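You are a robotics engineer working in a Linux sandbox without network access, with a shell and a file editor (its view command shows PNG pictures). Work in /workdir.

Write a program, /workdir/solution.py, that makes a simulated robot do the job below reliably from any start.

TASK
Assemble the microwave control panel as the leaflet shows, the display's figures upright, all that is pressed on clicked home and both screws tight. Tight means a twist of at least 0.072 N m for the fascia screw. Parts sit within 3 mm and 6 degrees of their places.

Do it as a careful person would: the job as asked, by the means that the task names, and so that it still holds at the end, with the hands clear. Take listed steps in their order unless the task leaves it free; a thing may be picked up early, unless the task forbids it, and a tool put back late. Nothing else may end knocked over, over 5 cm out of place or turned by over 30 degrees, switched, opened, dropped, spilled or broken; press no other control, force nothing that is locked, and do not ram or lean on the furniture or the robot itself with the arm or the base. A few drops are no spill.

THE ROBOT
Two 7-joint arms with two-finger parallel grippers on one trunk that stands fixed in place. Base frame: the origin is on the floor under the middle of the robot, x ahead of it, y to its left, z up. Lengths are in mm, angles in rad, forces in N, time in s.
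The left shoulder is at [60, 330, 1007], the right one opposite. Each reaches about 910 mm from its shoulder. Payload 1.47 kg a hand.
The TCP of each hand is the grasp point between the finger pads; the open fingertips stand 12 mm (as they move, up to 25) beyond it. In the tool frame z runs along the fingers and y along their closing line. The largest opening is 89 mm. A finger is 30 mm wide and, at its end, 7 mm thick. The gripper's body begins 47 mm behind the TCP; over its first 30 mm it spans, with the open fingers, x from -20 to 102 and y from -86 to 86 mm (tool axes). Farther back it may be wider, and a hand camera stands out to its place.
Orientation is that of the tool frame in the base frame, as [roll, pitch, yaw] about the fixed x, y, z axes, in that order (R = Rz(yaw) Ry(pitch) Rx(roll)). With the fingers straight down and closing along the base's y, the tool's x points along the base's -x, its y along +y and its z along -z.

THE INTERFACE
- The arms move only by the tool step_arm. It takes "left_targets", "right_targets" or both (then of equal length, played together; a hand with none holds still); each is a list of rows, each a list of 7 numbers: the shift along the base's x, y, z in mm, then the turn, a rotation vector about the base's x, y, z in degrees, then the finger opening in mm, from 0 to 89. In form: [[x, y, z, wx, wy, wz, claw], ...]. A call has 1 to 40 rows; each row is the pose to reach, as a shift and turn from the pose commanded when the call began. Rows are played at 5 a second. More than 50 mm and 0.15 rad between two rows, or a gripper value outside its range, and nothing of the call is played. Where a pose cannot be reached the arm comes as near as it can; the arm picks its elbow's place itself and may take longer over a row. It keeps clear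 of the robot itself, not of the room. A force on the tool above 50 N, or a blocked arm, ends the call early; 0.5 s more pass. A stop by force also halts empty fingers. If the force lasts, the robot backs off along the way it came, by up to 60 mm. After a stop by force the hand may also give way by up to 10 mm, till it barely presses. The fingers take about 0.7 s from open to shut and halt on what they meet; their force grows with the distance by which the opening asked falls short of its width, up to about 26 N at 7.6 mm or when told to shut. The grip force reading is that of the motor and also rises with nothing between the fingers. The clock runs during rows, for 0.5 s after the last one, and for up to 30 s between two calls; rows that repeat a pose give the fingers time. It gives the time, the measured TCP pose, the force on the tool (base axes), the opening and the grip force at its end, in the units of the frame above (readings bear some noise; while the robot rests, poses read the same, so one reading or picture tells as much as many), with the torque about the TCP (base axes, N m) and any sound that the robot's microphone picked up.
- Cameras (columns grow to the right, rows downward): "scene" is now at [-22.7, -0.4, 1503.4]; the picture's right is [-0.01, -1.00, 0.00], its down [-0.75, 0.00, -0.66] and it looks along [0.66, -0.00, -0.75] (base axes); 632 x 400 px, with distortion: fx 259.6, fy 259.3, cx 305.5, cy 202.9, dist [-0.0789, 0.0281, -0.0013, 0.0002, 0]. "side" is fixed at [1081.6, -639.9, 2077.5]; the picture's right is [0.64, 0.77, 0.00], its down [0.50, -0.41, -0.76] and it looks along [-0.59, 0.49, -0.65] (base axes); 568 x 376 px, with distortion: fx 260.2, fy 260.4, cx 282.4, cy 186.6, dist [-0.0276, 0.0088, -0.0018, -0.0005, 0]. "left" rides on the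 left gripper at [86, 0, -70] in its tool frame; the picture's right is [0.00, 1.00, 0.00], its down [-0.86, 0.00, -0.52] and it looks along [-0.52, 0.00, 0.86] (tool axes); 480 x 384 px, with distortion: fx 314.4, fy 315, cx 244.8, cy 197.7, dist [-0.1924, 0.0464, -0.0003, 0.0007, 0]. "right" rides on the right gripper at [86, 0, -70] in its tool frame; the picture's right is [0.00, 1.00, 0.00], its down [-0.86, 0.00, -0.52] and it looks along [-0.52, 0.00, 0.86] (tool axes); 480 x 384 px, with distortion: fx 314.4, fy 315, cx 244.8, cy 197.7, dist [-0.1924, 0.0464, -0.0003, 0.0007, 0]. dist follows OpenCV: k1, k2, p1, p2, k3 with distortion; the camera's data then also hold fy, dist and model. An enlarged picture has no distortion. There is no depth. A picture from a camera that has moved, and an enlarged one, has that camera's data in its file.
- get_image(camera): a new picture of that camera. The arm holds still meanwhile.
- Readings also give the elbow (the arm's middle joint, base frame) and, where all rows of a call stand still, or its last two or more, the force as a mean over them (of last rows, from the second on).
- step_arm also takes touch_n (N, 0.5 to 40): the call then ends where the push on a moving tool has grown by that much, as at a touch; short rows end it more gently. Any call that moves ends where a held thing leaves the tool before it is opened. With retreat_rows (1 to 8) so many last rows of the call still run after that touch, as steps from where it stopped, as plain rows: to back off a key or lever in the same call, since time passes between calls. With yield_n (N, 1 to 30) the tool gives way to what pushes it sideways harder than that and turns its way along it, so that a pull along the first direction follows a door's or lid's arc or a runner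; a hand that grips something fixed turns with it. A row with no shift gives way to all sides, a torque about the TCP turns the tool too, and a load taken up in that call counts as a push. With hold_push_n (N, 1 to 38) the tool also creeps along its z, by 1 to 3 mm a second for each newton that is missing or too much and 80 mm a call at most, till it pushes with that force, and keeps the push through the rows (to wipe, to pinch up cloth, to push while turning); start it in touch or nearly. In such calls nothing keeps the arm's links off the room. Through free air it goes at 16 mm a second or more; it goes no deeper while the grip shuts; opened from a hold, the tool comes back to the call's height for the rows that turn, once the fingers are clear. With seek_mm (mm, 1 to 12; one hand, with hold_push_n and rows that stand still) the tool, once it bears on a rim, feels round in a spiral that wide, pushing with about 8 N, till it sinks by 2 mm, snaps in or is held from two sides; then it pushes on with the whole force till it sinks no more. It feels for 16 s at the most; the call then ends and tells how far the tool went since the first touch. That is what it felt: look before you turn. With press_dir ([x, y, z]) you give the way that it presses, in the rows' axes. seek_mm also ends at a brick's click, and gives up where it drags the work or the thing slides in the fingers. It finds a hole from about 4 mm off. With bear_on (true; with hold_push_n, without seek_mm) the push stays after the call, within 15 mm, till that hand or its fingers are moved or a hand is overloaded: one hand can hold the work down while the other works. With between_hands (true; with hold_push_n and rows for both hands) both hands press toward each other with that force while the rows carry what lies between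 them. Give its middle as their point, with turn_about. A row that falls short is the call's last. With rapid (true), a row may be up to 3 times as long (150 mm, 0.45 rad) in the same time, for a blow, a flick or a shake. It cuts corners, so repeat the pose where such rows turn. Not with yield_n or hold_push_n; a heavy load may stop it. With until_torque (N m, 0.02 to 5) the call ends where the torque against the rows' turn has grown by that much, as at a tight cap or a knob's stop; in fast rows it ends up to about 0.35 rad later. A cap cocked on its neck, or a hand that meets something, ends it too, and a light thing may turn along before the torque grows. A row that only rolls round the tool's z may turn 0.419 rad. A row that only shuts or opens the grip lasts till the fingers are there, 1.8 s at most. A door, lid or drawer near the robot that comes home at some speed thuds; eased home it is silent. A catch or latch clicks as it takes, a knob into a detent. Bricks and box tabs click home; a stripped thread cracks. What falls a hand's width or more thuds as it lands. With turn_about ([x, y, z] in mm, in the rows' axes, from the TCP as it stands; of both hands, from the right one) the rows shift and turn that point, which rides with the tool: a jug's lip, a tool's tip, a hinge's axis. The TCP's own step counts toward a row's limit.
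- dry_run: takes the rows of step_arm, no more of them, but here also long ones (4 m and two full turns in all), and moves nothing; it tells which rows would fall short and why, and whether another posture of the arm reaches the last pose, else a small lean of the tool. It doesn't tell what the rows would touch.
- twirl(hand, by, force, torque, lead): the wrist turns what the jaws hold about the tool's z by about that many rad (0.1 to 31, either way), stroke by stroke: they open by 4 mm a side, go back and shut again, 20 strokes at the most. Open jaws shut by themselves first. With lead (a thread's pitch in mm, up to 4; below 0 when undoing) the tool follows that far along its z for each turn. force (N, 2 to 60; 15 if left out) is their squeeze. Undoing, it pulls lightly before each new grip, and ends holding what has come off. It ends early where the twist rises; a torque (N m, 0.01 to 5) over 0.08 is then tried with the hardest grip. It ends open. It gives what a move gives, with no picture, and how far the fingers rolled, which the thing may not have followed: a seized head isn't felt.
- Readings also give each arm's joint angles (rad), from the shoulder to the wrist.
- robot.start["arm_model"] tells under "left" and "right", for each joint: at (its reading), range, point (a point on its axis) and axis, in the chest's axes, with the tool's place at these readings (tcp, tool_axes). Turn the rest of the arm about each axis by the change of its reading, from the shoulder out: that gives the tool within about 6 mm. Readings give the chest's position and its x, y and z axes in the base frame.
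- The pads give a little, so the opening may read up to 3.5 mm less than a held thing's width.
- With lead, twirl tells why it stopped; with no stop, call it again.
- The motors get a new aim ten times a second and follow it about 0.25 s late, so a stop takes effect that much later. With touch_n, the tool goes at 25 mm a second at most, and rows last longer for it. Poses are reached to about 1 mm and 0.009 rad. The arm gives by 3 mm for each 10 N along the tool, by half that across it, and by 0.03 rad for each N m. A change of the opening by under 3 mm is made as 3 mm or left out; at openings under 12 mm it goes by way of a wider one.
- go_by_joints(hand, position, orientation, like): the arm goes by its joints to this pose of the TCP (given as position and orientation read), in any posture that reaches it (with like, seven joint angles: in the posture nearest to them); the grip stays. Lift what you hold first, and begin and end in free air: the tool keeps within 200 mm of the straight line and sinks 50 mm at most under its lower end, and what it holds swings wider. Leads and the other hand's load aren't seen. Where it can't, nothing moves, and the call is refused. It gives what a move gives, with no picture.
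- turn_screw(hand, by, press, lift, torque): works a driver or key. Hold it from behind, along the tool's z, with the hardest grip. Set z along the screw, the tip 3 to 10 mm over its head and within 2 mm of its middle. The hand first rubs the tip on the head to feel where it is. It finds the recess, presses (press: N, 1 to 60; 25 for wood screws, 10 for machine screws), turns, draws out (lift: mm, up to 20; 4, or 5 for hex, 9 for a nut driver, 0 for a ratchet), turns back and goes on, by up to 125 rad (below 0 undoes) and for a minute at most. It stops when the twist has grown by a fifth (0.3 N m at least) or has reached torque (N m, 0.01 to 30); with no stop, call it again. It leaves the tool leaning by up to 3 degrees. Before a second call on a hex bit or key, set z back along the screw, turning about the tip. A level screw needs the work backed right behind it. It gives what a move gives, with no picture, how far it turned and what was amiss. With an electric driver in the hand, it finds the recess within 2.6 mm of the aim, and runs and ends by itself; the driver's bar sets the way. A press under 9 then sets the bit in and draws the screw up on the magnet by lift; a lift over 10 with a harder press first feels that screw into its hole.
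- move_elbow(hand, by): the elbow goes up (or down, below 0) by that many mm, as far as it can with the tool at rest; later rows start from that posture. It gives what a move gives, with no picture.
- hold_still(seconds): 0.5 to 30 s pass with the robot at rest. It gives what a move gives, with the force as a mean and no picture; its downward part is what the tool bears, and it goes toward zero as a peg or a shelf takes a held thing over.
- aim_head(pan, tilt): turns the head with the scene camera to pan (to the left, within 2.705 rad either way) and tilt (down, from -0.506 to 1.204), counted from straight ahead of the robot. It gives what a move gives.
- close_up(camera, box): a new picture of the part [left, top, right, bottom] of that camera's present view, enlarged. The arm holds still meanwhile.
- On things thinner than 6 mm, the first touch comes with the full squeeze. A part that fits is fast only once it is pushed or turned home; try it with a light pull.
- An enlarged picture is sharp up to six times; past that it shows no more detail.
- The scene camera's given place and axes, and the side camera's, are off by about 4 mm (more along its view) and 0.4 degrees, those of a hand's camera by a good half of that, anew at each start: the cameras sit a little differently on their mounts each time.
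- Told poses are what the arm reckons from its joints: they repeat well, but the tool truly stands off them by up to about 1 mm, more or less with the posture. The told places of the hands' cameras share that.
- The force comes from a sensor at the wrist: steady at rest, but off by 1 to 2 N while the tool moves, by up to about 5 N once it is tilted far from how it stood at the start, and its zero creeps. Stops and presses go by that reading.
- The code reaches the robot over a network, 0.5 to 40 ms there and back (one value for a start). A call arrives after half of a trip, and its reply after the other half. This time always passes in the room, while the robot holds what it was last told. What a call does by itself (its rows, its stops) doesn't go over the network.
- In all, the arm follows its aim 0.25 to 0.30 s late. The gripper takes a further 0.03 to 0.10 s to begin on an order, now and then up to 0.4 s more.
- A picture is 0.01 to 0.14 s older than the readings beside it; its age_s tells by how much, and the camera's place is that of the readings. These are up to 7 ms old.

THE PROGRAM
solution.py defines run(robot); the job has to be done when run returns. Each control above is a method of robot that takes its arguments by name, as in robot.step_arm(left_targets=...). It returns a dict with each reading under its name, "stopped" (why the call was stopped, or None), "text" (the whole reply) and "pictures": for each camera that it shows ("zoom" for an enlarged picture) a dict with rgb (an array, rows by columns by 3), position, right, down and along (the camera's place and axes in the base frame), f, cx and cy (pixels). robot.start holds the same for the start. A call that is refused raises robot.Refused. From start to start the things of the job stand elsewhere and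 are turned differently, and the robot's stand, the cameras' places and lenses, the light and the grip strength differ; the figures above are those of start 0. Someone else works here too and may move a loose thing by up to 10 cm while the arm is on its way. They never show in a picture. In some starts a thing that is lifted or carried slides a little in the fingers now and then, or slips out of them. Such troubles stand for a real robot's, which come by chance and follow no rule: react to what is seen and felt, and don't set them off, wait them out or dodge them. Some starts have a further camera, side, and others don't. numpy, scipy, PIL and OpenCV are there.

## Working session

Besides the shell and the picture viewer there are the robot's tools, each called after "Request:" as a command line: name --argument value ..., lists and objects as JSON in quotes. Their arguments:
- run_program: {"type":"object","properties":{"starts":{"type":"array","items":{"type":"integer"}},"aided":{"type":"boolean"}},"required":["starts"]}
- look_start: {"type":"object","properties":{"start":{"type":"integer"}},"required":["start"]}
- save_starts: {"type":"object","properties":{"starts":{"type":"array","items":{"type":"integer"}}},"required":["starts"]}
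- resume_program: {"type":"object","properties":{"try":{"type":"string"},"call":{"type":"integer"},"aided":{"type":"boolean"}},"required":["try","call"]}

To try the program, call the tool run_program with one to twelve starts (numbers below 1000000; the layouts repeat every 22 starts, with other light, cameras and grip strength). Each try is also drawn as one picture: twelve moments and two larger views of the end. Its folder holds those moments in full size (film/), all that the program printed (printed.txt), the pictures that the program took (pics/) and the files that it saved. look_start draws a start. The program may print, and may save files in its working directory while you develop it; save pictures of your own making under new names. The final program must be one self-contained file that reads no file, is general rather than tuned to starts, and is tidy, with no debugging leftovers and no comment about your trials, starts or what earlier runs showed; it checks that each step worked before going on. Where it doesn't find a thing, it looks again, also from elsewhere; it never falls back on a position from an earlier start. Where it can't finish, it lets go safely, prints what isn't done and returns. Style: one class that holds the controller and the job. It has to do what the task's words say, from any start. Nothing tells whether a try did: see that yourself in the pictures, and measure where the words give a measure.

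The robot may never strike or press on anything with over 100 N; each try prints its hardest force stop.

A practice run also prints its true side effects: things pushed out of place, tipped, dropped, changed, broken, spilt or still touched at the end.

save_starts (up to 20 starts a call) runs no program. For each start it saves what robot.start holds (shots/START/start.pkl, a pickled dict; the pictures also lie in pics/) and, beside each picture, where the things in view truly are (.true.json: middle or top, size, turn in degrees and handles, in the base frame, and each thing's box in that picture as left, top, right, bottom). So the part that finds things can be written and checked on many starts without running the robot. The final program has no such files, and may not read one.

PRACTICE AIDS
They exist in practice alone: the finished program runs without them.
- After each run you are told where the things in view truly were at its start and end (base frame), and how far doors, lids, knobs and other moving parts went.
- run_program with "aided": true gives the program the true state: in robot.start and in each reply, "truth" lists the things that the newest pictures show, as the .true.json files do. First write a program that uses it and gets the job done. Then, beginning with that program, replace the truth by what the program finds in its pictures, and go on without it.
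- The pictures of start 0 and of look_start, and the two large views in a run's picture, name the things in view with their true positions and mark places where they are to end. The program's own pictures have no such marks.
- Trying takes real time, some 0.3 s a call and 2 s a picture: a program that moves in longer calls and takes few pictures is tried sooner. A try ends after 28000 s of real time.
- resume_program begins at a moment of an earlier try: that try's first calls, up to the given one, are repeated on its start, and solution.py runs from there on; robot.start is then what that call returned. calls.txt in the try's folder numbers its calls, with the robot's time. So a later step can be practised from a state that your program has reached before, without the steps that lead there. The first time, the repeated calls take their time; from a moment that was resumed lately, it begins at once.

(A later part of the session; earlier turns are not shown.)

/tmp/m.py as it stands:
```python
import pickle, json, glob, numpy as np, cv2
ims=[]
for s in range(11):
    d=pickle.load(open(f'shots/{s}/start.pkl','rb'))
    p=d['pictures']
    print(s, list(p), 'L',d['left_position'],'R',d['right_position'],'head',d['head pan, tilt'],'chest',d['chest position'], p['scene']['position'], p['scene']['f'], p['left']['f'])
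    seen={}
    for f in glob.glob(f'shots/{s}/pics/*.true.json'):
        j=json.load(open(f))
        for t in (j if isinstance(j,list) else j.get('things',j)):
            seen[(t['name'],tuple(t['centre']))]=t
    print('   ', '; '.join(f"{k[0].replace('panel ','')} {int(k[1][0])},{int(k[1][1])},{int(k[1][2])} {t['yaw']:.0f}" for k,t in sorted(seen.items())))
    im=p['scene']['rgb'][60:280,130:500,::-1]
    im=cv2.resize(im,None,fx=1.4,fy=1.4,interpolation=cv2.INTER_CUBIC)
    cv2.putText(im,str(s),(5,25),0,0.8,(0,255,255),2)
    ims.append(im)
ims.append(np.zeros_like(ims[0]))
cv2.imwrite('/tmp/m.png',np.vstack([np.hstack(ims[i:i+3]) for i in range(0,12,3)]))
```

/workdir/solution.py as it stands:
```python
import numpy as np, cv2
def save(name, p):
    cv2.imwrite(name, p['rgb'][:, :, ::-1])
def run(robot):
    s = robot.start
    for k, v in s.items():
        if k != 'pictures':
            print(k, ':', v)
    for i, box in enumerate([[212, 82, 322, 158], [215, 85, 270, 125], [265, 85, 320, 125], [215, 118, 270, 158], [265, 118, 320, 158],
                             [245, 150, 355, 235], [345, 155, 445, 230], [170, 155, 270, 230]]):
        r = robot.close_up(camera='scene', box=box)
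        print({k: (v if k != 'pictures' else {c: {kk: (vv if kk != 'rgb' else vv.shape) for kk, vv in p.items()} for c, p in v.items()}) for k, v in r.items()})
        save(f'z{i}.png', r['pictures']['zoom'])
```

```bash
cd /workdir; sed -i "s/d\['head pan, tilt'\]/d.get('head pan, tilt')/; s/d\['chest position'\]/d.get('chest position')/" /tmp/m.py; python3 /tmp/m.py; python3 -c "
import pickle
d=pickle.load(open('shots/1/start.pkl','rb')); print(d.keys()); print(d['text'])"
```

```text
0 ['scene', 'right', 'left', 'side'] L [393.9, 242.1, 1085.9] R [380.1, -570.8, 1080.7] head [-0.005, 0.845] chest [0.0, -0.2, 1006.9] [-2.2700e+01 -4.0000e-01  1.5034e+03] 259.6 314.4
    blue button 744,-180,746 -92; buzzer 641,413,747 -75; display module 625,312,751 -60; fascia screw 720,-250,757 -116; green button 557,-271,746 -89; circuit board 741,29,768 -89; fascia 818,6,755 -93; housing 608,13,759 -72; knob 688,324,748 -73; knob 762,415,748 -73; plug-in relay 593,395,748 -120; plug-in relay 672,218,748 -90; red button 698,-195,746 -86; white button 641,-315,746 -109; yellow button 567,-229,746 -113
1 ['scene', 'right', 'left', 'side'] L [373.4, 273.3, 1070.2] R [438.8, -147.9, 1065.1] head None chest [0.1, 0.1, 1007.0] [  35.5 2589.1 1926.1] 227.8 314.4
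    blue button 741,-251,746 -63; buzzer 603,447,747 -50; display module 610,300,751 -63; fascia screw 772,-192,757 -98; green button 719,-193,746 -88; circuit board 740,50,768 -90; fascia 822,78,755 -94; housing 643,70,759 -85; knob 719,332,748 -116; knob 774,387,748 -104; plug-in relay 628,366,748 -71; plug-in relay 678,282,748 -82; purple screwdriver 615,-378,755 14; red button 707,-153,746 -95; white button 602,-272,746 -88; yellow button 564,-164,746 -86
2 ['scene', 'right', 'left', 'side'] L [404.0, 225.2, 1075.7] R [438.5, -147.9, 1044.8] head [0.042, 0.84] chest [0.0, -0.1, 1007.0] [ -22.6    3.3 1503.8] 299.5 314.4
    blue button 549,-196,746 -95; buzzer 678,403,747 -108; display module 612,343,751 -100; fascia screw 704,-194,757 -75; fascia screw 713,-229,757 -75; green button 592,-274,746 -109; circuit board 718,21,768 -87; fascia 824,-54,755 -93; housing 600,32,759 -97; knob 676,345,748 -118; knob 744,299,748 -100; plug-in relay 568,387,748 -124; plug-in relay 732,205,748 -79; red button 653,-212,746 -93; white button 664,-299,746 -104; yellow button 611,-200,746 -116
3 ['scene', 'right', 'left', 'side'] L [388.2, 252.0, 1051.0] R [441.9, -138.7, 1043.3] head None chest [0.0, 0.1, 1006.8] [1145.  -601.9 1881.8] 236.3 314.4
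    blue button 575,-203,746 -80; buzzer 715,407,747 -118; display module 643,307,751 -116; fascia screw 734,-177,757 -82; fascia screw 738,-212,757 -82; green button 559,-250,746 -73; circuit board 749,17,768 -89; fascia 832,-16,755 -86; housing 611,50,759 -90; knob 730,234,748 -76; knob 858,368,748 -123; plug-in relay 633,391,748 -59; plug-in relay 783,197,748 -71; red button 693,-98,746 -67; white button 525,-214,746 -115; yellow button 542,-155,746 -72
4 ['scene', 'right', 'left', 'side'] L [412.9, 209.3, 1089.8] R [439.2, -147.0, 1068.4] head None chest [0.1, -0.0, 1006.9] [1400.9  -14.7 1434.2] 309.2 314.4
    blue button 756,-140,746 -100; buzzer 725,401,747 -118; display module 606,310,751 -68; fascia screw 722,-246,757 -103; fascia screw 730,-211,757 -103; green button 565,-277,746 -99; circuit board 707,88,768 -91; fascia 830,46,755 -89; housing 598,49,759 -85; knob 646,376,748 -67; knob 901,199,748 -100; plug-in relay 680,269,748 -100; plug-in relay 787,247,748 -101; red button 622,-162,746 -118; white button 618,-206,746 -123; yellow button 524,-90,746 -91
5 ['scene', 'right', 'left', 'side'] L [394.3, 242.2, 1090.1] R [384.8, -563.8, 1076.5] head [0.122, 0.813] chest [-0.1, 0.1, 1006.8] [ -21.8    9.9 1506. ] 260.0 314.4
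    blue button 557,-155,746 -123; buzzer 577,407,747 -82; display module 533,242,751 -95; fascia screw 752,-273,757 -82; green button 688,-285,746 -101; circuit board 725,112,768 -82; fascia 837,-9,755 -98; housing 614,76,759 -87; knob 808,254,748 -118; knob 879,241,748 -117; plug-in relay 636,287,748 -105; plug-in relay 653,326,748 -110; red button 741,-154,746 -105; white button 591,-192,746 -94; yellow button 684,-124,746 -107
6 ['scene', 'right', 'left', 'side'] L [442.9, 257.4, 1002.8] R [368.2, -132.5, 1087.3] head None chest [-0.0, -0.1, 1007.1] [ 995.1 -630.1 2134.2] 251.2 314.4
    blue button 565,-187,746 -58; buzzer 632,418,747 -112; display module 724,222,751 -53; green button 614,-209,746 -99; circuit board 734,24,768 -89; fascia 826,84,755 -94; housing 622,50,759 -97; knob 683,353,748 -95; knob 730,409,748 -81; plug-in relay 570,342,748 -88; plug-in relay 610,330,748 -55; red button 658,-189,746 -65; white button 712,-180,746 -79; yellow button 522,-214,746 -67
7 ['scene', 'right', 'left', 'side'] L [392.3, 245.5, 1065.7] R [445.3, -126.4, 1053.6] head None chest [0.0, 0.0, 1007.0] [ 979.4 1440.7 1925.7] 255.0 314.4
    blue button 660,-250,746 -98; buzzer 784,391,747 -123; display module 572,290,751 -70; fascia screw 753,-132,757 -80; fascia screw 760,-167,757 -80; green button 596,-260,746 -69; circuit board 733,64,768 -89; fascia 811,82,755 -89; housing 605,14,759 -73; knob 734,270,748 -61; knob 763,343,748 -103; plug-in relay 664,361,748 -121; plug-in relay 666,222,748 -72; red button 702,-210,746 -103; white button 744,-259,746 -93; yellow button 566,-199,746 -90
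8 ['scene', 'right', 'left', 'side'] L [438.3, 306.1, 1035.7] R [466.6, -179.9, 992.2] head None chest [0.1, 0.1, 1007.0] [1162.9  794.6 2104.5] 249.8 314.4
    blue button 654,-146,746 -129; buzzer 783,357,747 -119; display module 560,318,751 -79; fascia screw 708,-196,757 -62; fascia screw 725,-227,757 -62; green button 548,-207,746 -112; circuit board 737,35,768 -88; fascia 815,54,755 -93; housing 599,63,759 -103; knob 718,330,748 -83; knob 819,289,748 -97; plug-in relay 607,306,748 -98; plug-in relay 747,209,748 -71; red button 641,-217,746 -86; white button 592,-280,746 -92; yellow button 545,-166,746 -122
9 ['scene', 'right', 'left', 'side'] L [424.3, 245.1, 1021.8] R [431.6, -166.1, 1033.5] head [-0.091, 0.836] chest [0.0, 0.1, 1006.8] [ -22.6   -7.2 1504.1] 348.4 314.4
    blue button 775,-258,746 -65; buzzer 759,299,747 -64; display module 606,277,751 -60; fascia screw 718,-260,757 -91; fascia screw 718,-224,757 -91; green button 574,-254,746 -86; circuit board 709,21,768 -92; fascia 830,-18,755 -86; housing 625,23,759 -90; knob 741,229,748 -89; knob 815,295,748 -65; plug-in relay 662,270,748 -119; plug-in relay 664,228,748 -105; red button 569,-198,746 -124; white button 566,-325,746 -116; yellow button 544,-120,746 -75
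10 ['scene', 'right', 'left', 'side'] L [440.4, 226.1, 1046.4] R [439.9, -142.4, 1050.2] head [0.084, 0.827] chest [0.0, -0.2, 1007.1] [ -22.1    6.7 1504.8] 347.4 314.4
    blue button 667,-275,746 -79; buzzer 614,408,747 -99; display module 644,341,751 -80; fascia screw 736,-188,757 -69; fascia screw 750,-222,757 -69; green button 524,-251,746 -67; circuit board 739,65,768 -88; fascia 817,25,755 -88; housing 624,23,759 -81; knob 774,307,748 -128; knob 837,250,748 -60; plug-in relay 588,310,748 -68; plug-in relay 715,359,748 -61; red button 653,-217,746 -108; white button 569,-203,746 -79; yellow button 534,-180,746 -81
dict_keys(['stopped', 'text', 't', 'left_position', 'left_orientation', 'left_ft_force', 'left_torque', 'left_opening', 'left_grip_force', 'left_joint angles', 'left_elbow', 'right_position', 'right_orientation', 'right_ft_force', 'right_torque', 'right_opening', 'right_grip_force', 'right_joint angles', 'right_elbow', 'chest position', 'chest axes', 'pictures', 'arm_model'])
t: 0.0
left_position: [373.4, 273.3, 1070.2]
left_orientation: [3.142, -0.002, 3.142]
left_ft_force: [0.0, 0.0, 0.0]
left_torque: [0.0, 0.0, 0.0]
left_opening: 88.8
left_grip_force: 0.1
left_joint angles: [0.576, -0.576, -0.291, 2.243, -0.159, 1.457, -2.794]
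left_elbow: [-30.1, 407.3, 1280.1]
right_position: [438.8, -147.9, 1065.1]
right_orientation: [-3.142, 0.002, 3.14]
right_ft_force: [0.0, 0.0, 0.0]
right_torque: [0.0, 0.0, 0.0]
right_opening: 88.8
right_grip_force: 0.1
right_joint angles: [1.51, -0.353, -0.897, 1.963, -0.278, 1.408, -2.449]
right_elbow: [97.0, -403.1, 1293.1]
chest position: [0.1, 0.1, 1007.0]
chest axes: [[1.0, -0.0004, 0.0], [0.0004, 1.0, 0.0], [0.0, 0.0, 1.0]]
```

View /tmp/m.png

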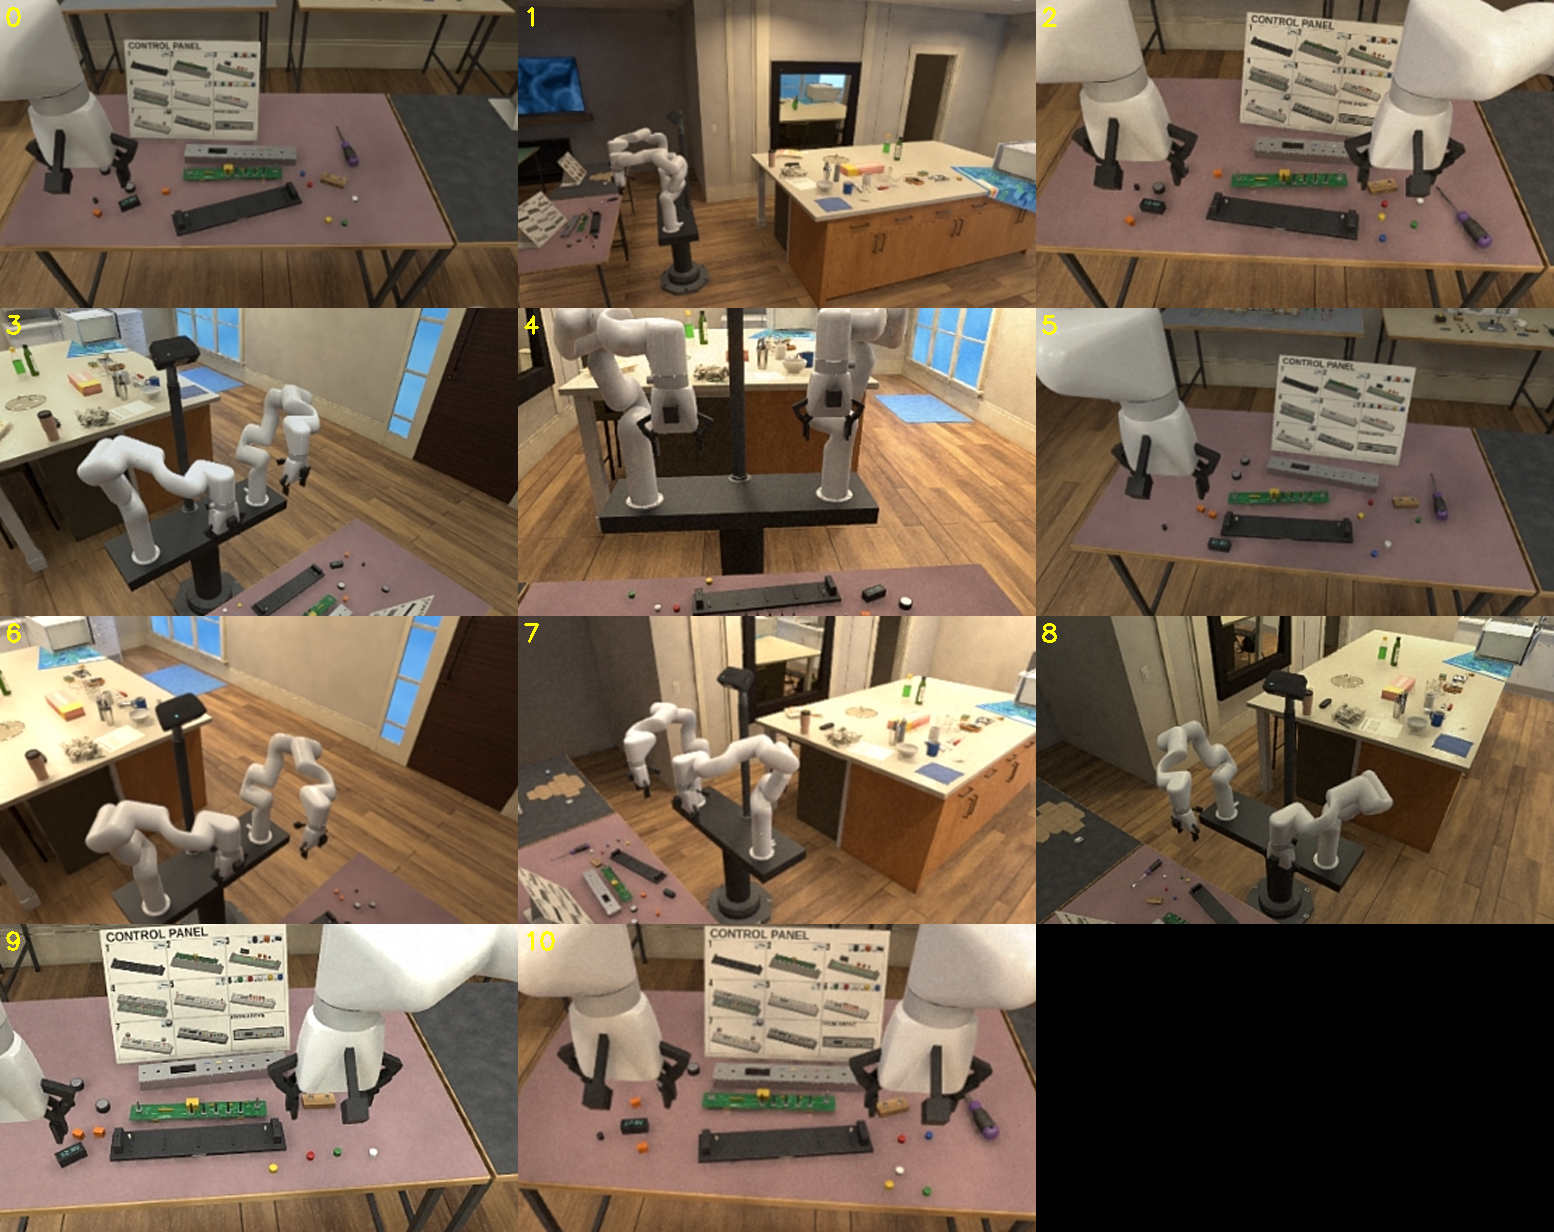

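```bash
mkdir -p /workdir/dev; cd /workdir; cat > dev/lib.py <<'EOF'
import numpy as np, cv2, pickle, time
from scipy.spatial.transform import Rotation as Rot
np.set_printoptions(precision=2, suppress=True, linewidth=160)
DOWN = np.diag([-1., 1., -1.])
def Rz(d): return Rot.from_euler('z', d, degrees=True).as_matrix()
def Ry(d): return Rot.from_euler('y', d, degrees=True).as_matrix()
def Rx(d): return Rot.from_euler('x', d, degrees=True).as_matrix()
def down(yaw=0, tilt=0): return Rz(yaw) @ Ry(tilt) @ DOWN
class B:
    def __init__(s, robot):
        s.r = robot; s.s = dict(robot.start); s.claw = {h: (89 if s.s[h+'_opening'] > 85 else 0 if s.s[h+'_grip_force'] > 8 else s.s[h+'_opening']) for h in ('left','right')}; s.shots = {}
        s.truth = {}
        s.take(robot.start)
    def take(s, r):
        s.s.update({k: v for k, v in r.items() if k != 'pictures'})
        if r.get('truth'): s.truth = r['truth']
        return r
    def T(s, name): return [t for t in s.truth if name in t['name']]
    def pos(s, h): return np.array(s.s[h + '_position'], float)
    def rot(s, h): return Rot.from_euler('xyz', s.s[h + '_orientation']).as_matrix()
    def step(s, h, rows, **k):
        return s.take(s.r.step_arm(**{h + '_targets': [[float(v) for v in r] for r in rows]}, **k))
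    def move(s, h, p=None, R=None, claw=None, v=45, w=8, **k):
        d = np.zeros(3) if p is None else np.array(p, float) - s.pos(h)
        rv = np.zeros(3) if R is None else Rot.from_matrix(R @ s.rot(h).T).as_rotvec(degrees=True)
        if claw is not None: s.claw[h] = claw
        n = int(max(1, np.ceil(np.linalg.norm(d) / v), np.ceil(np.linalg.norm(rv) / w)))
        return s.step(h, [[*(d * i / n), *(rv * i / n), s.claw[h]] for i in range(1, n + 1)], **k)
    def by(s, h, d, **k): return s.move(h, s.pos(h) + d, **k)
    def grip(s, h, c):
        s.claw[h] = c
        return s.step(h, [[0, 0, 0, 0, 0, 0, c]] * 2)
    def shot(s, name, h, box=None):
        r = s.r.get_image(camera=h) if box is None else s.r.close_up(camera=h, box=[float(b) for b in box])
        s.take(r)
        p = dict(r['pictures'][h if box is None else 'zoom'])
        if h in ('left','right'): p['tcp'] = s.pos(h); p['R'] = s.rot(h); p['q'] = s.s[h + '_joint angles']
        p['truth'] = r.get('truth'); p['hand'] = h; p['box'] = box
        cv2.imwrite(name + '.png', p['rgb'][:, :, ::-1])
        pickle.dump(p, open(name + '.pkl', 'wb'))
        return p
    def zoom_at(s, name, h, P, k):
        c = s.rot(h).T @ (np.array(P, float) - s.pos(h)) - [86, 0, -70]
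        z = c @ [-0.5165, 0, 0.8563]; x = c[1] / z; y = c @ [-0.8563, 0, -0.5165] / z
        r2 = x * x + y * y; d = 1 - 0.1924 * r2 + 0.0464 * r2 * r2
        u, v = 244.8 + 314.4 * x * d, 197.7 + 315 * y * d
        w, hh = 240 / k, 192 / k
        u = np.clip(u, w, 480 - w); v = np.clip(v, hh, 384 - hh)
        return s.shot(name, h, [u - w, v - hh, u + w, v + hh])
    def aim(s, h, P, dist, yaw=0, tilt=0, **k):
        R = down(yaw, tilt)
        cam = np.array(P, float) - R @ np.array([-0.5165, 0, 0.8563]) * dist
        return s.move(h, cam - R @ np.array([86, 0, -70.]), R, **k)
    def rep(s, h, tag=''):
        print(tag, 't', s.s['t'], s.pos(h), np.degrees(Rot.from_matrix(s.rot(h) @ DOWN).as_rotvec()), 'F', s.s[h + '_ft_force'], 'T', s.s[h + '_torque'], 'op', s.s[h + '_opening'], s.s[h + '_grip_force'], 'stop', s.s['stopped'])
    def extra(s):
        return [l for l in s.s['text'].split('\n') if not l.startswith(('left_', 'right_', 'chest', 't:', 'head'))]
EOF
cat > dev/e1.py <<'EOF'
def run(robot):
    b = B(robot)
    t0 = time.time()
    b.aim('left', [700, 320, 740], 380, 0, 15); b.rep('left'); print(b.s['text'])
    b.shot('L0', 'left')
    b.aim('left', [700, 30, 740], 400, 0, 15); b.rep('left')
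    b.shot('L1', 'left')
    for nm, P, d in [('housing', [608, 13, 745], 300), ('board', [741, 29, 752], 260), ('fascia', [818, 6, 765], 290)]:
        b.aim('left', P, d, 0, 25); b.rep('left')
        p = b.shot(nm, 'left')
        for i, dy in enumerate([-120, -40, 40, 120]):
            b.zoom_at(f'{nm}{i}', 'left', np.array(P) + [-0.32 * dy if nm == 'housing' else 0, dy, 0], 4)
    print({k: v for k, v in p.items() if k not in ('rgb', 'truth')})
    for nm, P in [('display', [625, 312, 751]), ('relay', [672, 218, 748]), ('buzzer', [641, 413, 747]), ('knob', [688, 324, 748])]:
        b.aim('left', P, 190, 0, 0); b.rep('left')
        p = b.zoom_at(nm, 'left', P, 4)
    print({k: v for k, v in p.items() if k not in ('rgb', 'truth')})
    b.aim('right', [700, -280, 740], 380, 0, 15); b.rep('right')
    b.shot('R0', 'right')
    for nm, P in [('screw', [712, -266, 757]), ('button', [698, -195, 746])]:
        b.aim('right', P, 190, 0, 0); b.rep('right')
        p = b.zoom_at(nm, 'right', P, 4)
    print(time.time() - t0)
EOF
cat dev/lib.py dev/e1.py > solution.py
```

```text
(no output)
```

Request:
run_program --starts '[0]' --aided true

```text
start 0: the program ran to its end; ended at 21 s after 36 calls; force stops 0; side effects: none; picture: runs/003_start0/film.png
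truly, at the start (base frame, mm): panel housing middle [608.0, 13.0, 759.0], turned -72.0 degrees; panel circuit board middle [741.0, 29.0, 768.0], turned -89.0 degrees; panel fascia middle [818.0, 6.0, 755.0], turned -93.0 degrees; display module middle [625.0, 312.0, 751.0], turned -60.0 degrees; plug-in relay middle [672.0, 218.0, 748.0], turned -90.0 degrees; plug-in relay middle [593.0, 395.0, 748.0], turned -120.0 degrees; buzzer middle [641.0, 413.0, 747.0], turned -75.0 degrees; blue panel button middle [744.0, -180.0, 746.0], turned -92.0 degrees; yellow panel button middle [567.0, -229.0, 746.0], turned -113.0 degrees; white panel button middle [641.0, -315.0, 746.0], turned -109.0 degrees; red panel button middle [698.0, -195.0, 746.0], turned -86.0 degrees; green panel button middle [557.0, -271.0, 746.0], turned -89.0 degrees; panel knob middle [688.0, 324.0, 748.0], turned -73.0 degrees; panel knob middle [762.0, 415.0, 748.0], turned -73.0 degrees; fascia screw middle [720.0, -250.0, 757.0], turned -116.0 degrees
truly, at the end (base frame, mm): panel housing middle [608.0, 13.0, 759.0], turned -72.0 degrees; panel circuit board middle [741.0, 29.0, 768.0], turned -89.0 degrees; panel fascia middle [818.0, 6.0, 755.0], turned -93.0 degrees; display module middle [625.0, 312.0, 751.0], turned -60.0 degrees; plug-in relay middle [672.0, 218.0, 748.0], turned -90.0 degrees; plug-in relay middle [593.0, 395.0, 748.0], turned -120.0 degrees; buzzer middle [641.0, 413.0, 747.0], turned -75.0 degrees; blue panel button middle [744.0, -180.0, 746.0], turned -92.0 degrees; white panel button middle [641.0, -315.0, 746.0], turned -109.0 degrees; red panel button middle [698.0, -195.0, 746.0], turned -86.0 degrees; panel knob middle [688.0, 324.0, 748.0], turned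 -73.0 degrees; panel knob middle [762.0, 415.0, 748.0], turned -73.0 degrees; fascia screw middle [720.0, -250.0, 757.0], turned -116.0 degrees; fascia screw middle [705.0, -282.0, 757.0], turned -116.0 degrees; fascia screw block middle [712.0, -266.0, 748.0], turned -116.0 degrees; purple screwdriver middle [873.0, -330.0, 755.0], turned 5.0 degrees
3.1]
left joints allow a turn about the tool's z of: [0.0, -6.283]
chest position: [0.1, -0.2, 1006.9]
chest axes: [[1.0, 0.0, -0.0001], [0.0, 1.0, 0.0], [0.0001, 0.0, 1.0]]
head pan, tilt: [-0.005, 0.845]
 t 4.8 [ 658.   268.9 1017.8] [ 0.08 14.78  0.08] F [0.0, 0.0, -0.1] T [0.02, 0.0, -0.01] op 88.8 0.0 stop None
 t 5.8 [ 649.   215.5 1001.4] [ 0.17 16.9   0.17] F [0.1, -0.4, 0.0] T [0.07, 0.02, -0.02] op 88.8 0.0 stop None
 t 6.8 [ 649.   215.2 1001.6] [ 0.06 16.79  0.19] F [0.3, -0.4, 0.0] T [0.06, 0.03, -0.02] op 88.8 0.1 stop None
 t 7.8 [ 649.1  214.  1000.7] [ 0.06 16.9   0.19] F [-0.1, -0.1, 0.2] T [0.01, -0.04, -0.01] op 88.8 0.0 stop None
{'position': array([ 587.8,  213.5, 1093. ]), 'right': array([-0.,  1.,  0.]), 'down': array([0.97, 0.  , 0.25]), 'along': array([ 0.25,  0.  , -0.97]), 'f': 314.4, 'cx': 244.8, 'cy': 197.7, 'fy': 315.0, 'dist': array([-0.19,  0.05, -0.  ,  0.  ,  0.  ]), 'model': 'radial', 'age_s': 0.052, 'tcp': array([ 649.1,  214. , 1000.7]), 'R': array([[-0.96, -0.  , -0.29],
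       [-0.  ,  1.  ,  0.  ],
       [ 0.29,  0.  , -0.96]]), 'q': [0.12, 1.016, 0.26, 0.372, -0.157, 2.053, -2.901], 'hand': 'left', 'box': None}
 t 10.1 [612.2 312.  844.5] [ 0.03  0.23 -0.21] F [0.6, -0.1, 0.6] T [0.0, 0.08, 0.0] op 88.8 0.1 stop None
 t 11.4 [660.  217.7 839.9] [ 0.09 -0.23 -0.09] F [0.3, -0.6, 0.1] T [0.09, 0.04, -0.01] op 88.8 0.2 stop None
 t 14.1 [629.8 413.1 838.8] [-0.09  0.11  0.32] F [0.2, -0.2, 0.4] T [0.04, 0.03, 0.0] op 88.8 0.0 stop None
 t 15.4 [674.8 323.3 840.9] [ 0.02  0.17 -0.21] F [0.1, -1.0, 0.0] T [0.14, 0.01, -0.01] op 88.8 0.0 stop None
{'position': array([589.6, 323.4, 911.7]), 'right': array([0., 1., 0.]), 'down': array([ 0.86, -0.  ,  0.51]), 'along': array([ 0.51, -0.  , -0.86]), 'f': 1242.1, 'cx': 235.1, 'cy': 184.5, 'age_s': 0.045, 'tcp': array([674.8, 323.3, 840.9]), 'R': array([[-1.,  0., -0.],
       [ 0.,  1.,  0.],
       [ 0.,  0., -1.]]), 'q': [-0.405, 0.691, 0.545, 1.534, -0.394, 1.03, -2.901], 'hand': 'left', 'box': [np.float64(185.9690304892852), np.float64(151.45624338732685), np.float64(305.96903048928516), np.float64(247.45624338732685)]}
 t 18.6 [ 659.2 -278.8 1015. ] [-0.25 14.9   0.35] F [0.2, 0.4, 0.0] T [-0.05, 0.03, 0.01] op 88.8 0.1 stop None
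 t 20.3 [ 700.  -266.8  850.2] [ 0.38  0.23 -0.21] F [0.0, 0.0, 0.0] T [0.04, -0.01, 0.0] op 88.8 0.1 stop None
 t 21.4 [ 686.4 -195.7  838.1] [-0.09 -0.34  0.09] F [-0.1, -0.5, 0.1] T [0.08, -0.01, 0.0] op 88.8 0.0 stop None
23.493877410888672
```

```bash
cd /workdir; head -32 runs/003_start0/printed.txt | cut -c1-400
cat > dev/mont.py <<'EOF'
import sys, cv2, numpy as np
def mont(files, cols, out='/tmp/m.png', scale=1.0, rot=True):
    ims=[]
    for f in files:
        im=cv2.imread(f) if isinstance(f,str) else f
        if rot: im=im[::-1,::-1].copy()
        if scale!=1: im=cv2.resize(im,None,fx=scale,fy=scale,interpolation=cv2.INTER_AREA if scale<1 else cv2.INTER_CUBIC)
        if isinstance(f,str): cv2.putText(im,f.split('/')[-1][:-4],(4,14),0,0.5,(0,255,255),1)
        ims.append(im)
    H=max(i.shape[0] for i in ims); W=max(i.shape[1] for i in ims)
    rows=(len(ims)+cols-1)//cols
    M=np.zeros((rows*H,cols*W,3),np.uint8)
    for k,im in enumerate(ims):
        M[k//cols*H:k//cols*H+im.shape[0],k%cols*W:k%cols*W+im.shape[1]]=im
    cv2.imwrite(out,M)
if __name__=='__main__':
    d=sys.argv[1]; cols=int(sys.argv[2]); sc=float(sys.argv[3])
    mont([f'{d}/{n}.png' for n in sys.argv[4:]],cols,scale=abs(sc),rot=sc>0)
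EOF
python3 dev/mont.py runs/003_start0 3 1 L0 R0 display relay buzzer knob screw button housing
```

```text
 t 2.9 [ 660.1  320.6 1014.9] [-0.09 15.01  0.04] F [0.4, -0.2, 0.0] T [0.02, 0.05, -0.01] op 88.8 0.0 stop None
t: 2.9
left_position: [660.1, 320.6, 1014.9]
left_orientation: [-3.14, -0.262, 3.142]
left_ft_force: [0.4, -0.2, 0.0]
left_torque: [0.02, 0.05, -0.01]
left_opening: 88.8
left_grip_force: 0.0
left_joint angles: [-0.066, 0.915, 0.278, 0.518, -0.199, 1.986, -3.065]
left_elbow: [323.0, 333.1, 1146.0]
right_position: [380.1, -571.0, 1080.8]
right_orientation: [3.142, 0.0, 3.14]
right_ft_force: [-0.1, -0.2, -0.3]
right_torque: [0.04, -0.01, 0.0]
right_opening: 88.8
right_grip_force: 0.1
right_joint angles: [-0.834, -0.269, 0.162, 1.99, 0.044, 1.417, 2.457]
right_elbow: [47.9, -303.9, 1303.1]
left joints allow a turn about the tool's z of: [0.0, -6.283]
chest position: [0.1, -0.2, 1006.9]
chest axes: [[1.0, 0.0, -0.0001], [0.0, 1.0, 0.0], [0.0001, 0.0, 1.0]]
head pan, tilt: [-0.005, 0.845]
 t 4.8 [ 658.   268.9 1017.8] [ 0.08 14.78  0.08] F [0.0, 0.0, -0.1] T [0.02, 0.0, -0.01] op 88.8 0.0 stop None
 t 5.8 [ 649.   215.5 1001.4] [ 0.17 16.9   0.17] F [0.1, -0.4, 0.0] T [0.07, 0.02, -0.02] op 88.8 0.0 stop None
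 t 6.8 [ 649.   215.2 1001.6] [ 0.06 16.79  0.19] F [0.3, -0.4, 0.0] T [0.06, 0.03, -0.02] op 88.8 0.1 stop None
 t 7.8 [ 649.1  214.  1000.7] [ 0.06 16.9   0.19] F [-0.1, -0.1, 0.2] T [0.01, -0.04, -0.01] op 88.8 0.0 stop None
{'position': array([ 587.8,  213.5, 1093. ]), 'right': array([-0.,  1.,  0.]), 'down': array([0.97, 0.  , 0.25]), 'along': array([ 0.25,  0.  , -0.97]), 'f': 314.4, 'cx': 244.8, 'cy': 197.7, 'fy': 315.0, 'dist': array([-0.19,  0.05, -0.  ,  0.  ,  0.  ]), 'model': 'radial', 'age_s': 0.052, 'tcp': array([ 649.1,  214. , 1000.7]), 'R': array([[-0.96, -0.  , -0.29],
       [-0.  ,  1.  ,  0.  ],
       [ 0.29,  0.  , -0.96]]), 'q': [0.12, 1.016, 0.26, 0.372, -0.157, 2.053, -2.901], 'hand': 'left', 'box': None}
 t 10.1 [612.2 312.  844.5] [ 0.03  0.23 -0.21] F [0.6, -0.1, 0.6] T [0.0, 0.08, 0.0] op 88.8 0.1 stop None
 t 11.4 [660.  217.7 839.9] [ 0.09 -0.23 -0.09] F [0.3, -0.6, 0.1] T [0.09, 0.04, -0.01] op 88.8 0.2 stop None
 t 14.1 [629.8 413.1 838.8] [-0.09  0.11  0.32] F [0.2, -0.2, 0.4] T [0.04, 0.03, 0.0] op 88.8 0.0 stop None
```

View /tmp/m.png

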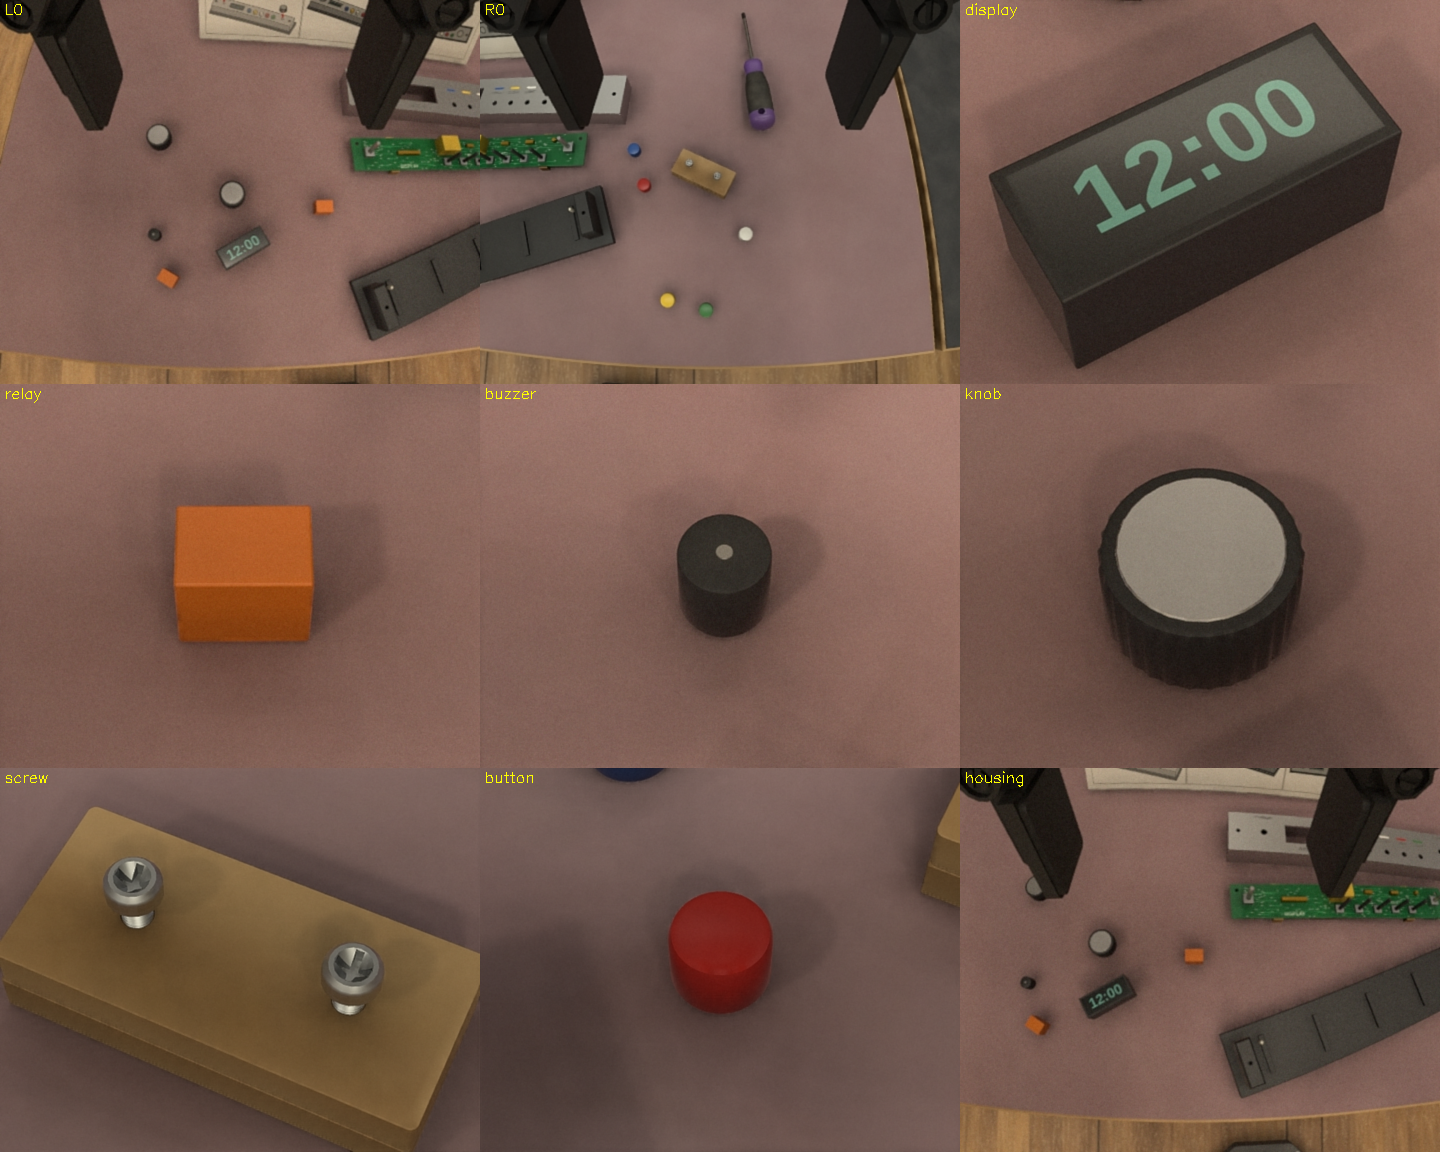

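```bash
cd /workdir; cat >> dev/lib.py <<'EOF'
class Arm:
    def __init__(s, start, h):
        m = start['arm_model'][h]
        C = np.array(start['chest axes'], float).T; c = np.array(start['chest position'], float)
        s.at = np.array(m['at']); s.lim = np.array(m['range'])
        s.pt = np.array(m['point']) @ C.T + c; s.ax = np.array(m['axis']) @ C.T
        s.ax /= np.linalg.norm(s.ax, axis=1)[:, None]
        s.tcp = C @ m['tcp'] + c; s.R0 = Rot.from_matrix(C @ np.array(m['tool_axes']).T).as_matrix()
    def fk(s, q):
        R = np.eye(3); t = np.zeros(3); P = []; A = []
        for i in range(7):
            a = R @ s.ax[i]; p = R @ s.pt[i] + t
            P.append(p); A.append(a)
            Q = cv2.Rodrigues(a * (q[i] - s.at[i]))[0]
            R = Q @ R; t = Q @ (t - p) + p
        return R @ s.tcp + t, R @ s.R0, np.array(P), np.array(A)
    def ik(s, p, R, q, margin=0.12, n=60):
        q = np.array(q, float)
        for _ in range(n):
            x, Rx_, P, A = s.fk(q)
            e = np.r_[p - x, 200 * cv2.Rodrigues(R @ Rx_.T)[0].ravel()]
            if np.linalg.norm(e) < 0.1: break
            J = np.vstack([np.cross(A, x - P).T, 200 * A.T])
            dq = J.T @ np.linalg.solve(J @ J.T + 25 * np.eye(6), e)
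            q = np.clip(q + dq * min(1, 0.3 / np.abs(dq).max()), s.lim[:, 0] + margin, s.lim[:, 1] - margin)
        return q, np.linalg.norm(e)
EOF
cat > /tmp/k.py <<'EOF'
exec(open('dev/lib.py').read())
d=pickle.load(open('shots/0/start.pkl','rb'))
a=Arm(d,'left')
print(a.fk([-0.066, 0.915, 0.278, 0.518, -0.199, 1.986, -3.065])[:2])
x,R,P,A=a.fk(np.zeros(7)); print(x,R,P,A,sep='\n')
for j4 in [0,0.2,0.3,0.372,0.4,0.5,0.6,0.7,0.8,1.0]:
    x,R,P,A=a.fk([0,0,0,j4,0,0,0]); print(j4,np.linalg.norm(P[4]-P[0]))
a=Arm(d,'right'); x,R,P,A=a.fk(np.zeros(7)); print(x,R,P,A,sep='\n')
EOF
python3 /tmp/k.py
```

```text
(array([ 659.78,  319.44, 1014.52]), array([[-0.97,  0.  , -0.26],
       [ 0.  ,  1.  , -0.  ],
       [ 0.26, -0.  , -0.97]]))
[ -41.01  329.76 1889.12]
[[-1. -0.  0.]
 [ 0. -1. -0.]
 [ 0. -0.  1.]]
[[  60.13  329.78 1006.9 ]
 [  60.13  329.78 1006.9 ]
 [  60.17  329.74 1299.87]
 [ 112.63  329.75 1299.86]
 [  35.08  329.75 1642.33]
 [  35.08  329.75 1642.33]
 [ -40.98  329.77 1739.32]]
[[ 0.  0. -1.]
 [ 0.  1.  0.]
 [-0. -0. -1.]
 [ 0.  1.  0.]
 [-0.  0. -1.]
 [ 0.  1.  0.]
 [-0.  0. -1.]]
0 635.9279770309267
0.2 645.5518994645533
0.3 647.9654769888268
0.372 648.7074663024719
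0.4 648.7705578208199
0.5 647.9650884139415
0.6 645.5511233059833
0.7 641.5348211188214
0.8 635.9264326318622
1.0 619.9947355698428
[ -41.22 -330.07 1889.04]
[[-1. -0.  0.]
 [ 0. -1.  0.]
 [ 0.  0.  1.]]
[[  59.87 -330.22 1006.9 ]
 [  59.87 -330.22 1006.9 ]
 [  59.91 -330.24 1299.88]
 [ 112.37 -330.29 1299.85]
 [  34.83 -330.17 1642.28]
 [  34.83 -330.17 1642.28]
 [ -41.22 -330.13 1739.34]]
[[ 0.  0.  1.]
 [ 0.  1.  0.]
 [ 0.  0.  1.]
 [ 0.  1. -0.]
 [ 0.  0.  1.]
 [ 0.  1. -0.]
 [ 0.  0.  1.]]
```

```bash
cd /workdir; cat >> dev/lib.py <<'EOF'
def pose(yaw, tilt=0, az=0): return Rz(az) @ Ry(-tilt) @ Rz(yaw - az) @ DOWN
def reach(h, p, R):
    v = np.array(p, float) - 247 * R[:, 2] - [60, 330 if h == 'left' else -330, 1007]
    a = v @ R[:, 2]
    return np.hypot(a, np.linalg.norm(v - a * R[:, 2]) - 76)
def joints(b, h, p, R):
    if not hasattr(b, 'arm'): b.arm = {k: Arm(b.r.start, k) for k in ('left', 'right')}
    a = b.arm[h]; sg = -1 if h == 'left' else 1
    az = np.arctan2(p[1] + sg * 330, p[0] - 60)
    best = None
    for j7 in (0, -1.5, 1.5, -2.8, 2.8):
        q, e = a.ik(np.array(p, float), R, [sg * az, 0.5, 0, 1.5, 0, 1.0, j7])
        c = e + abs(q[2]) + abs(q[4]) * 0.5
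        if best is None or c < best[0]: best = (c, q, e)
    try:
        b.take(b.r.go_by_joints(hand=h, position=[float(v) for v in p], orientation=[float(v) for v in Rot.from_matrix(R).as_euler('xyz')], like=[float(v) for v in best[1]]))
    except b.r.Refused as e:
        print('refused', e, best)
def campose(P, dist, R):
    cam = np.array(P, float) - R @ np.array([-0.5165, 0, 0.8563]) * dist
    return cam - R @ np.array([86, 0, -70.])
def view(b, h, P, dist, R):
    p = campose(P, dist, R)
    r = reach(h, p, R)
    if r > 645: print('far', h, P, r)
    b.move(h, p, R)
    if np.linalg.norm(b.pos(h) - p) > 3: print('short', h, p, b.pos(h), b.extra())
EOF
cat > dev/e2.py <<'EOF'
def run(robot):
    b = B(robot)
    t0 = time.time()
    R = pose(180, 31)
    joints(b, 'left', [560, 250, 980], R); b.rep('left'); print(b.s['left_joint angles'], b.extra())
    joints(b, 'right', [560, -330, 980], R); b.rep('right'); print(b.s['right_joint angles'], b.extra())
    b.shot('L0', 'left'); b.shot('R0', 'right')
    parts = [('housing', [608, 13, 748], -72, [-150, -50, 50, 150]), ('board', [741, 29, 752], -89, [-115, -40, 35, 110]), ('fascia', [818, 6, 769], -93, [-130, -45, 45, 130])]
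    for h, idx in (('left', (0, 1)), ('right', (3, 2))):
        for nm, C, yaw, us in parts:
            for i in idx:
                P = np.array(C) + Rz(yaw)[:, 0] * us[i]
                Rv = pose(180, 31 if nm != 'fascia' else 41)
                view(b, h, P, 200, Rv)
                b.zoom_at(f'{nm}{i}', h, P, 3)
        b.by(h, [-150, 0, 60]); b.move(h, [520, 330 if h == 'left' else -330, 950], R)
    for h, idx in (('left', (0, 1)), ('right', (3, 2))):
        joints(b, h, [560, 200 if h == 'left' else -200, 950], pose(0, 25)); b.rep(h); print(b.s[h + '_joint angles'], b.extra())
        for nm, C, yaw, us in parts:
            for i in idx:
                P = np.array(C) + Rz(yaw)[:, 0] * us[i] + [0, 0, 8]
                view(b, h, P, 260, pose(0, 28))
                b.zoom_at(f'{nm}o{i}', h, P, 4)
        if h == 'left':
            view(b, h, [930, 130, 850], 420, pose(0, 40)); b.shot('leaf', h)
            k = 0
            for v in (60, 150, 240):
                for u in (100, 220):
                    pass
        b.by(h, [-150, 0, 60]); b.move(h, [480, 330 if h == 'left' else -330, 950], pose(0, 25))
    print(time.time() - t0)
EOF
cat dev/lib.py dev/e2.py > solution.py
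```

```text
(no output)
```

Request:
run_program --starts '[0]'

```text
start 0: the program ran to its end; ended at 70 s after 64 calls; force stops 0; side effects: none; picture: runs/004_start0/film.png
truly, at the start (base frame, mm): panel housing middle [608.0, 13.0, 759.0], turned -72.0 degrees; panel circuit board middle [741.0, 29.0, 768.0], turned -89.0 degrees; panel fascia middle [818.0, 6.0, 755.0], turned -93.0 degrees; display module middle [625.0, 312.0, 751.0], turned -60.0 degrees; plug-in relay middle [672.0, 218.0, 748.0], turned -90.0 degrees; plug-in relay middle [593.0, 395.0, 748.0], turned -120.0 degrees; buzzer middle [641.0, 413.0, 747.0], turned -75.0 degrees; blue panel button middle [744.0, -180.0, 746.0], turned -92.0 degrees; yellow panel button middle [567.0, -229.0, 746.0], turned -113.0 degrees; white panel button middle [641.0, -315.0, 746.0], turned -109.0 degrees; red panel button middle [698.0, -195.0, 746.0], turned -86.0 degrees; green panel button middle [557.0, -271.0, 746.0], turned -89.0 degrees; panel knob middle [688.0, 324.0, 748.0], turned -73.0 degrees; panel knob middle [762.0, 415.0, 748.0], turned -73.0 degrees; fascia screw middle [720.0, -250.0, 757.0], turned -116.0 degrees
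truly, at the end (base frame, mm): panel housing middle [608.0, 13.0, 759.0], turned -72.0 degrees; panel circuit board middle [741.0, 29.0, 768.0], turned -89.0 degrees; panel fascia middle [818.0, 6.0, 755.0], turned -93.0 degrees; display module middle [625.0, 312.0, 751.0], turned -60.0 degrees; plug-in relay middle [672.0, 218.0, 748.0], turned -90.0 degrees; plug-in relay middle [593.0, 395.0, 748.0], turned -120.0 degrees; blue panel button middle [744.0, -180.0, 746.0], turned -92.0 degrees; yellow panel button middle [567.0, -229.0, 746.0], turned -113.0 degrees; white panel button middle [641.0, -315.0, 746.0], turned -109.0 degrees; red panel button middle [698.0, -195.0, 746.0], turned -86.0 degrees; green panel button middle [557.0, -271.0, 746.0], turned -89.0 degrees; panel knob middle [688.0, 324.0, 748.0], turned -73.0 degrees; panel knob middle [762.0, 415.0, 748.0], turned -73.0 degrees; fascia screw middle [720.0, -250.0, 757.0], turned -116.0 degrees; fascia screw middle [705.0, -282.0, 757.0], turned -116.0 degrees; fascia screw block middle [712.0, -266.0, 748.0], turned -116.0 degrees
 t 4.3 [560.3 249.6 979.9] [  47.9    -0.09 -173.42] F [-0.3, -0.3, 0.1] T [0.04, -0.03, 0.01] op 88.8 0.0 stop None
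[0.113, -0.182, 0.056, 2.416, -0.206, 0.382, 0.344] []
 t 7.8 [ 560.  -329.8  979.8] [-47.81   0.08 173.41] F [-0.7, -0.7, -0.3] T [0.07, -0.13, 0.05] op 88.8 0.1 stop None
[-0.035, -0.206, 0.035, 2.445, 0.017, 0.363, -0.01] []
 t 38.0 [560.9 199.  950.7] [  0.08 -25.21  -0.01] F [0.0, -0.4, 0.2] T [0.05, 0.0, 0.02] op 88.8 0.1 stop None
[0.442, -0.063, -0.164, 2.318, -0.283, 0.476, -2.639] []
 t 57.1 [ 560.8 -199.7  950.2] [ -0.21 -24.87  -0.08] F [-0.2, -0.5, -0.1] T [0.06, -0.03, 0.03] op 88.8 0.1 stop None
[0.466, -0.061, -0.187, 2.316, -0.284, 0.483, -2.639] []
42.25774931907654
```

```bash
cd /workdir; python3 dev/mont.py runs/004_start0 4 -1 board0 board1 board2 board3 fascia0 fascia1 fascia2 fascia3 housing0 housing1 housing2 housing3; cp /tmp/m.png /tmp/m1.png;  python3 dev/mont.py runs/004_start0 4 1 boardo0 boardo1 boardo2 boardo3 fasciao0 fasciao1 fasciao2 fasciao3 housingo0 housingo1 housingo2 housingo3
```

```text
(no output)
```

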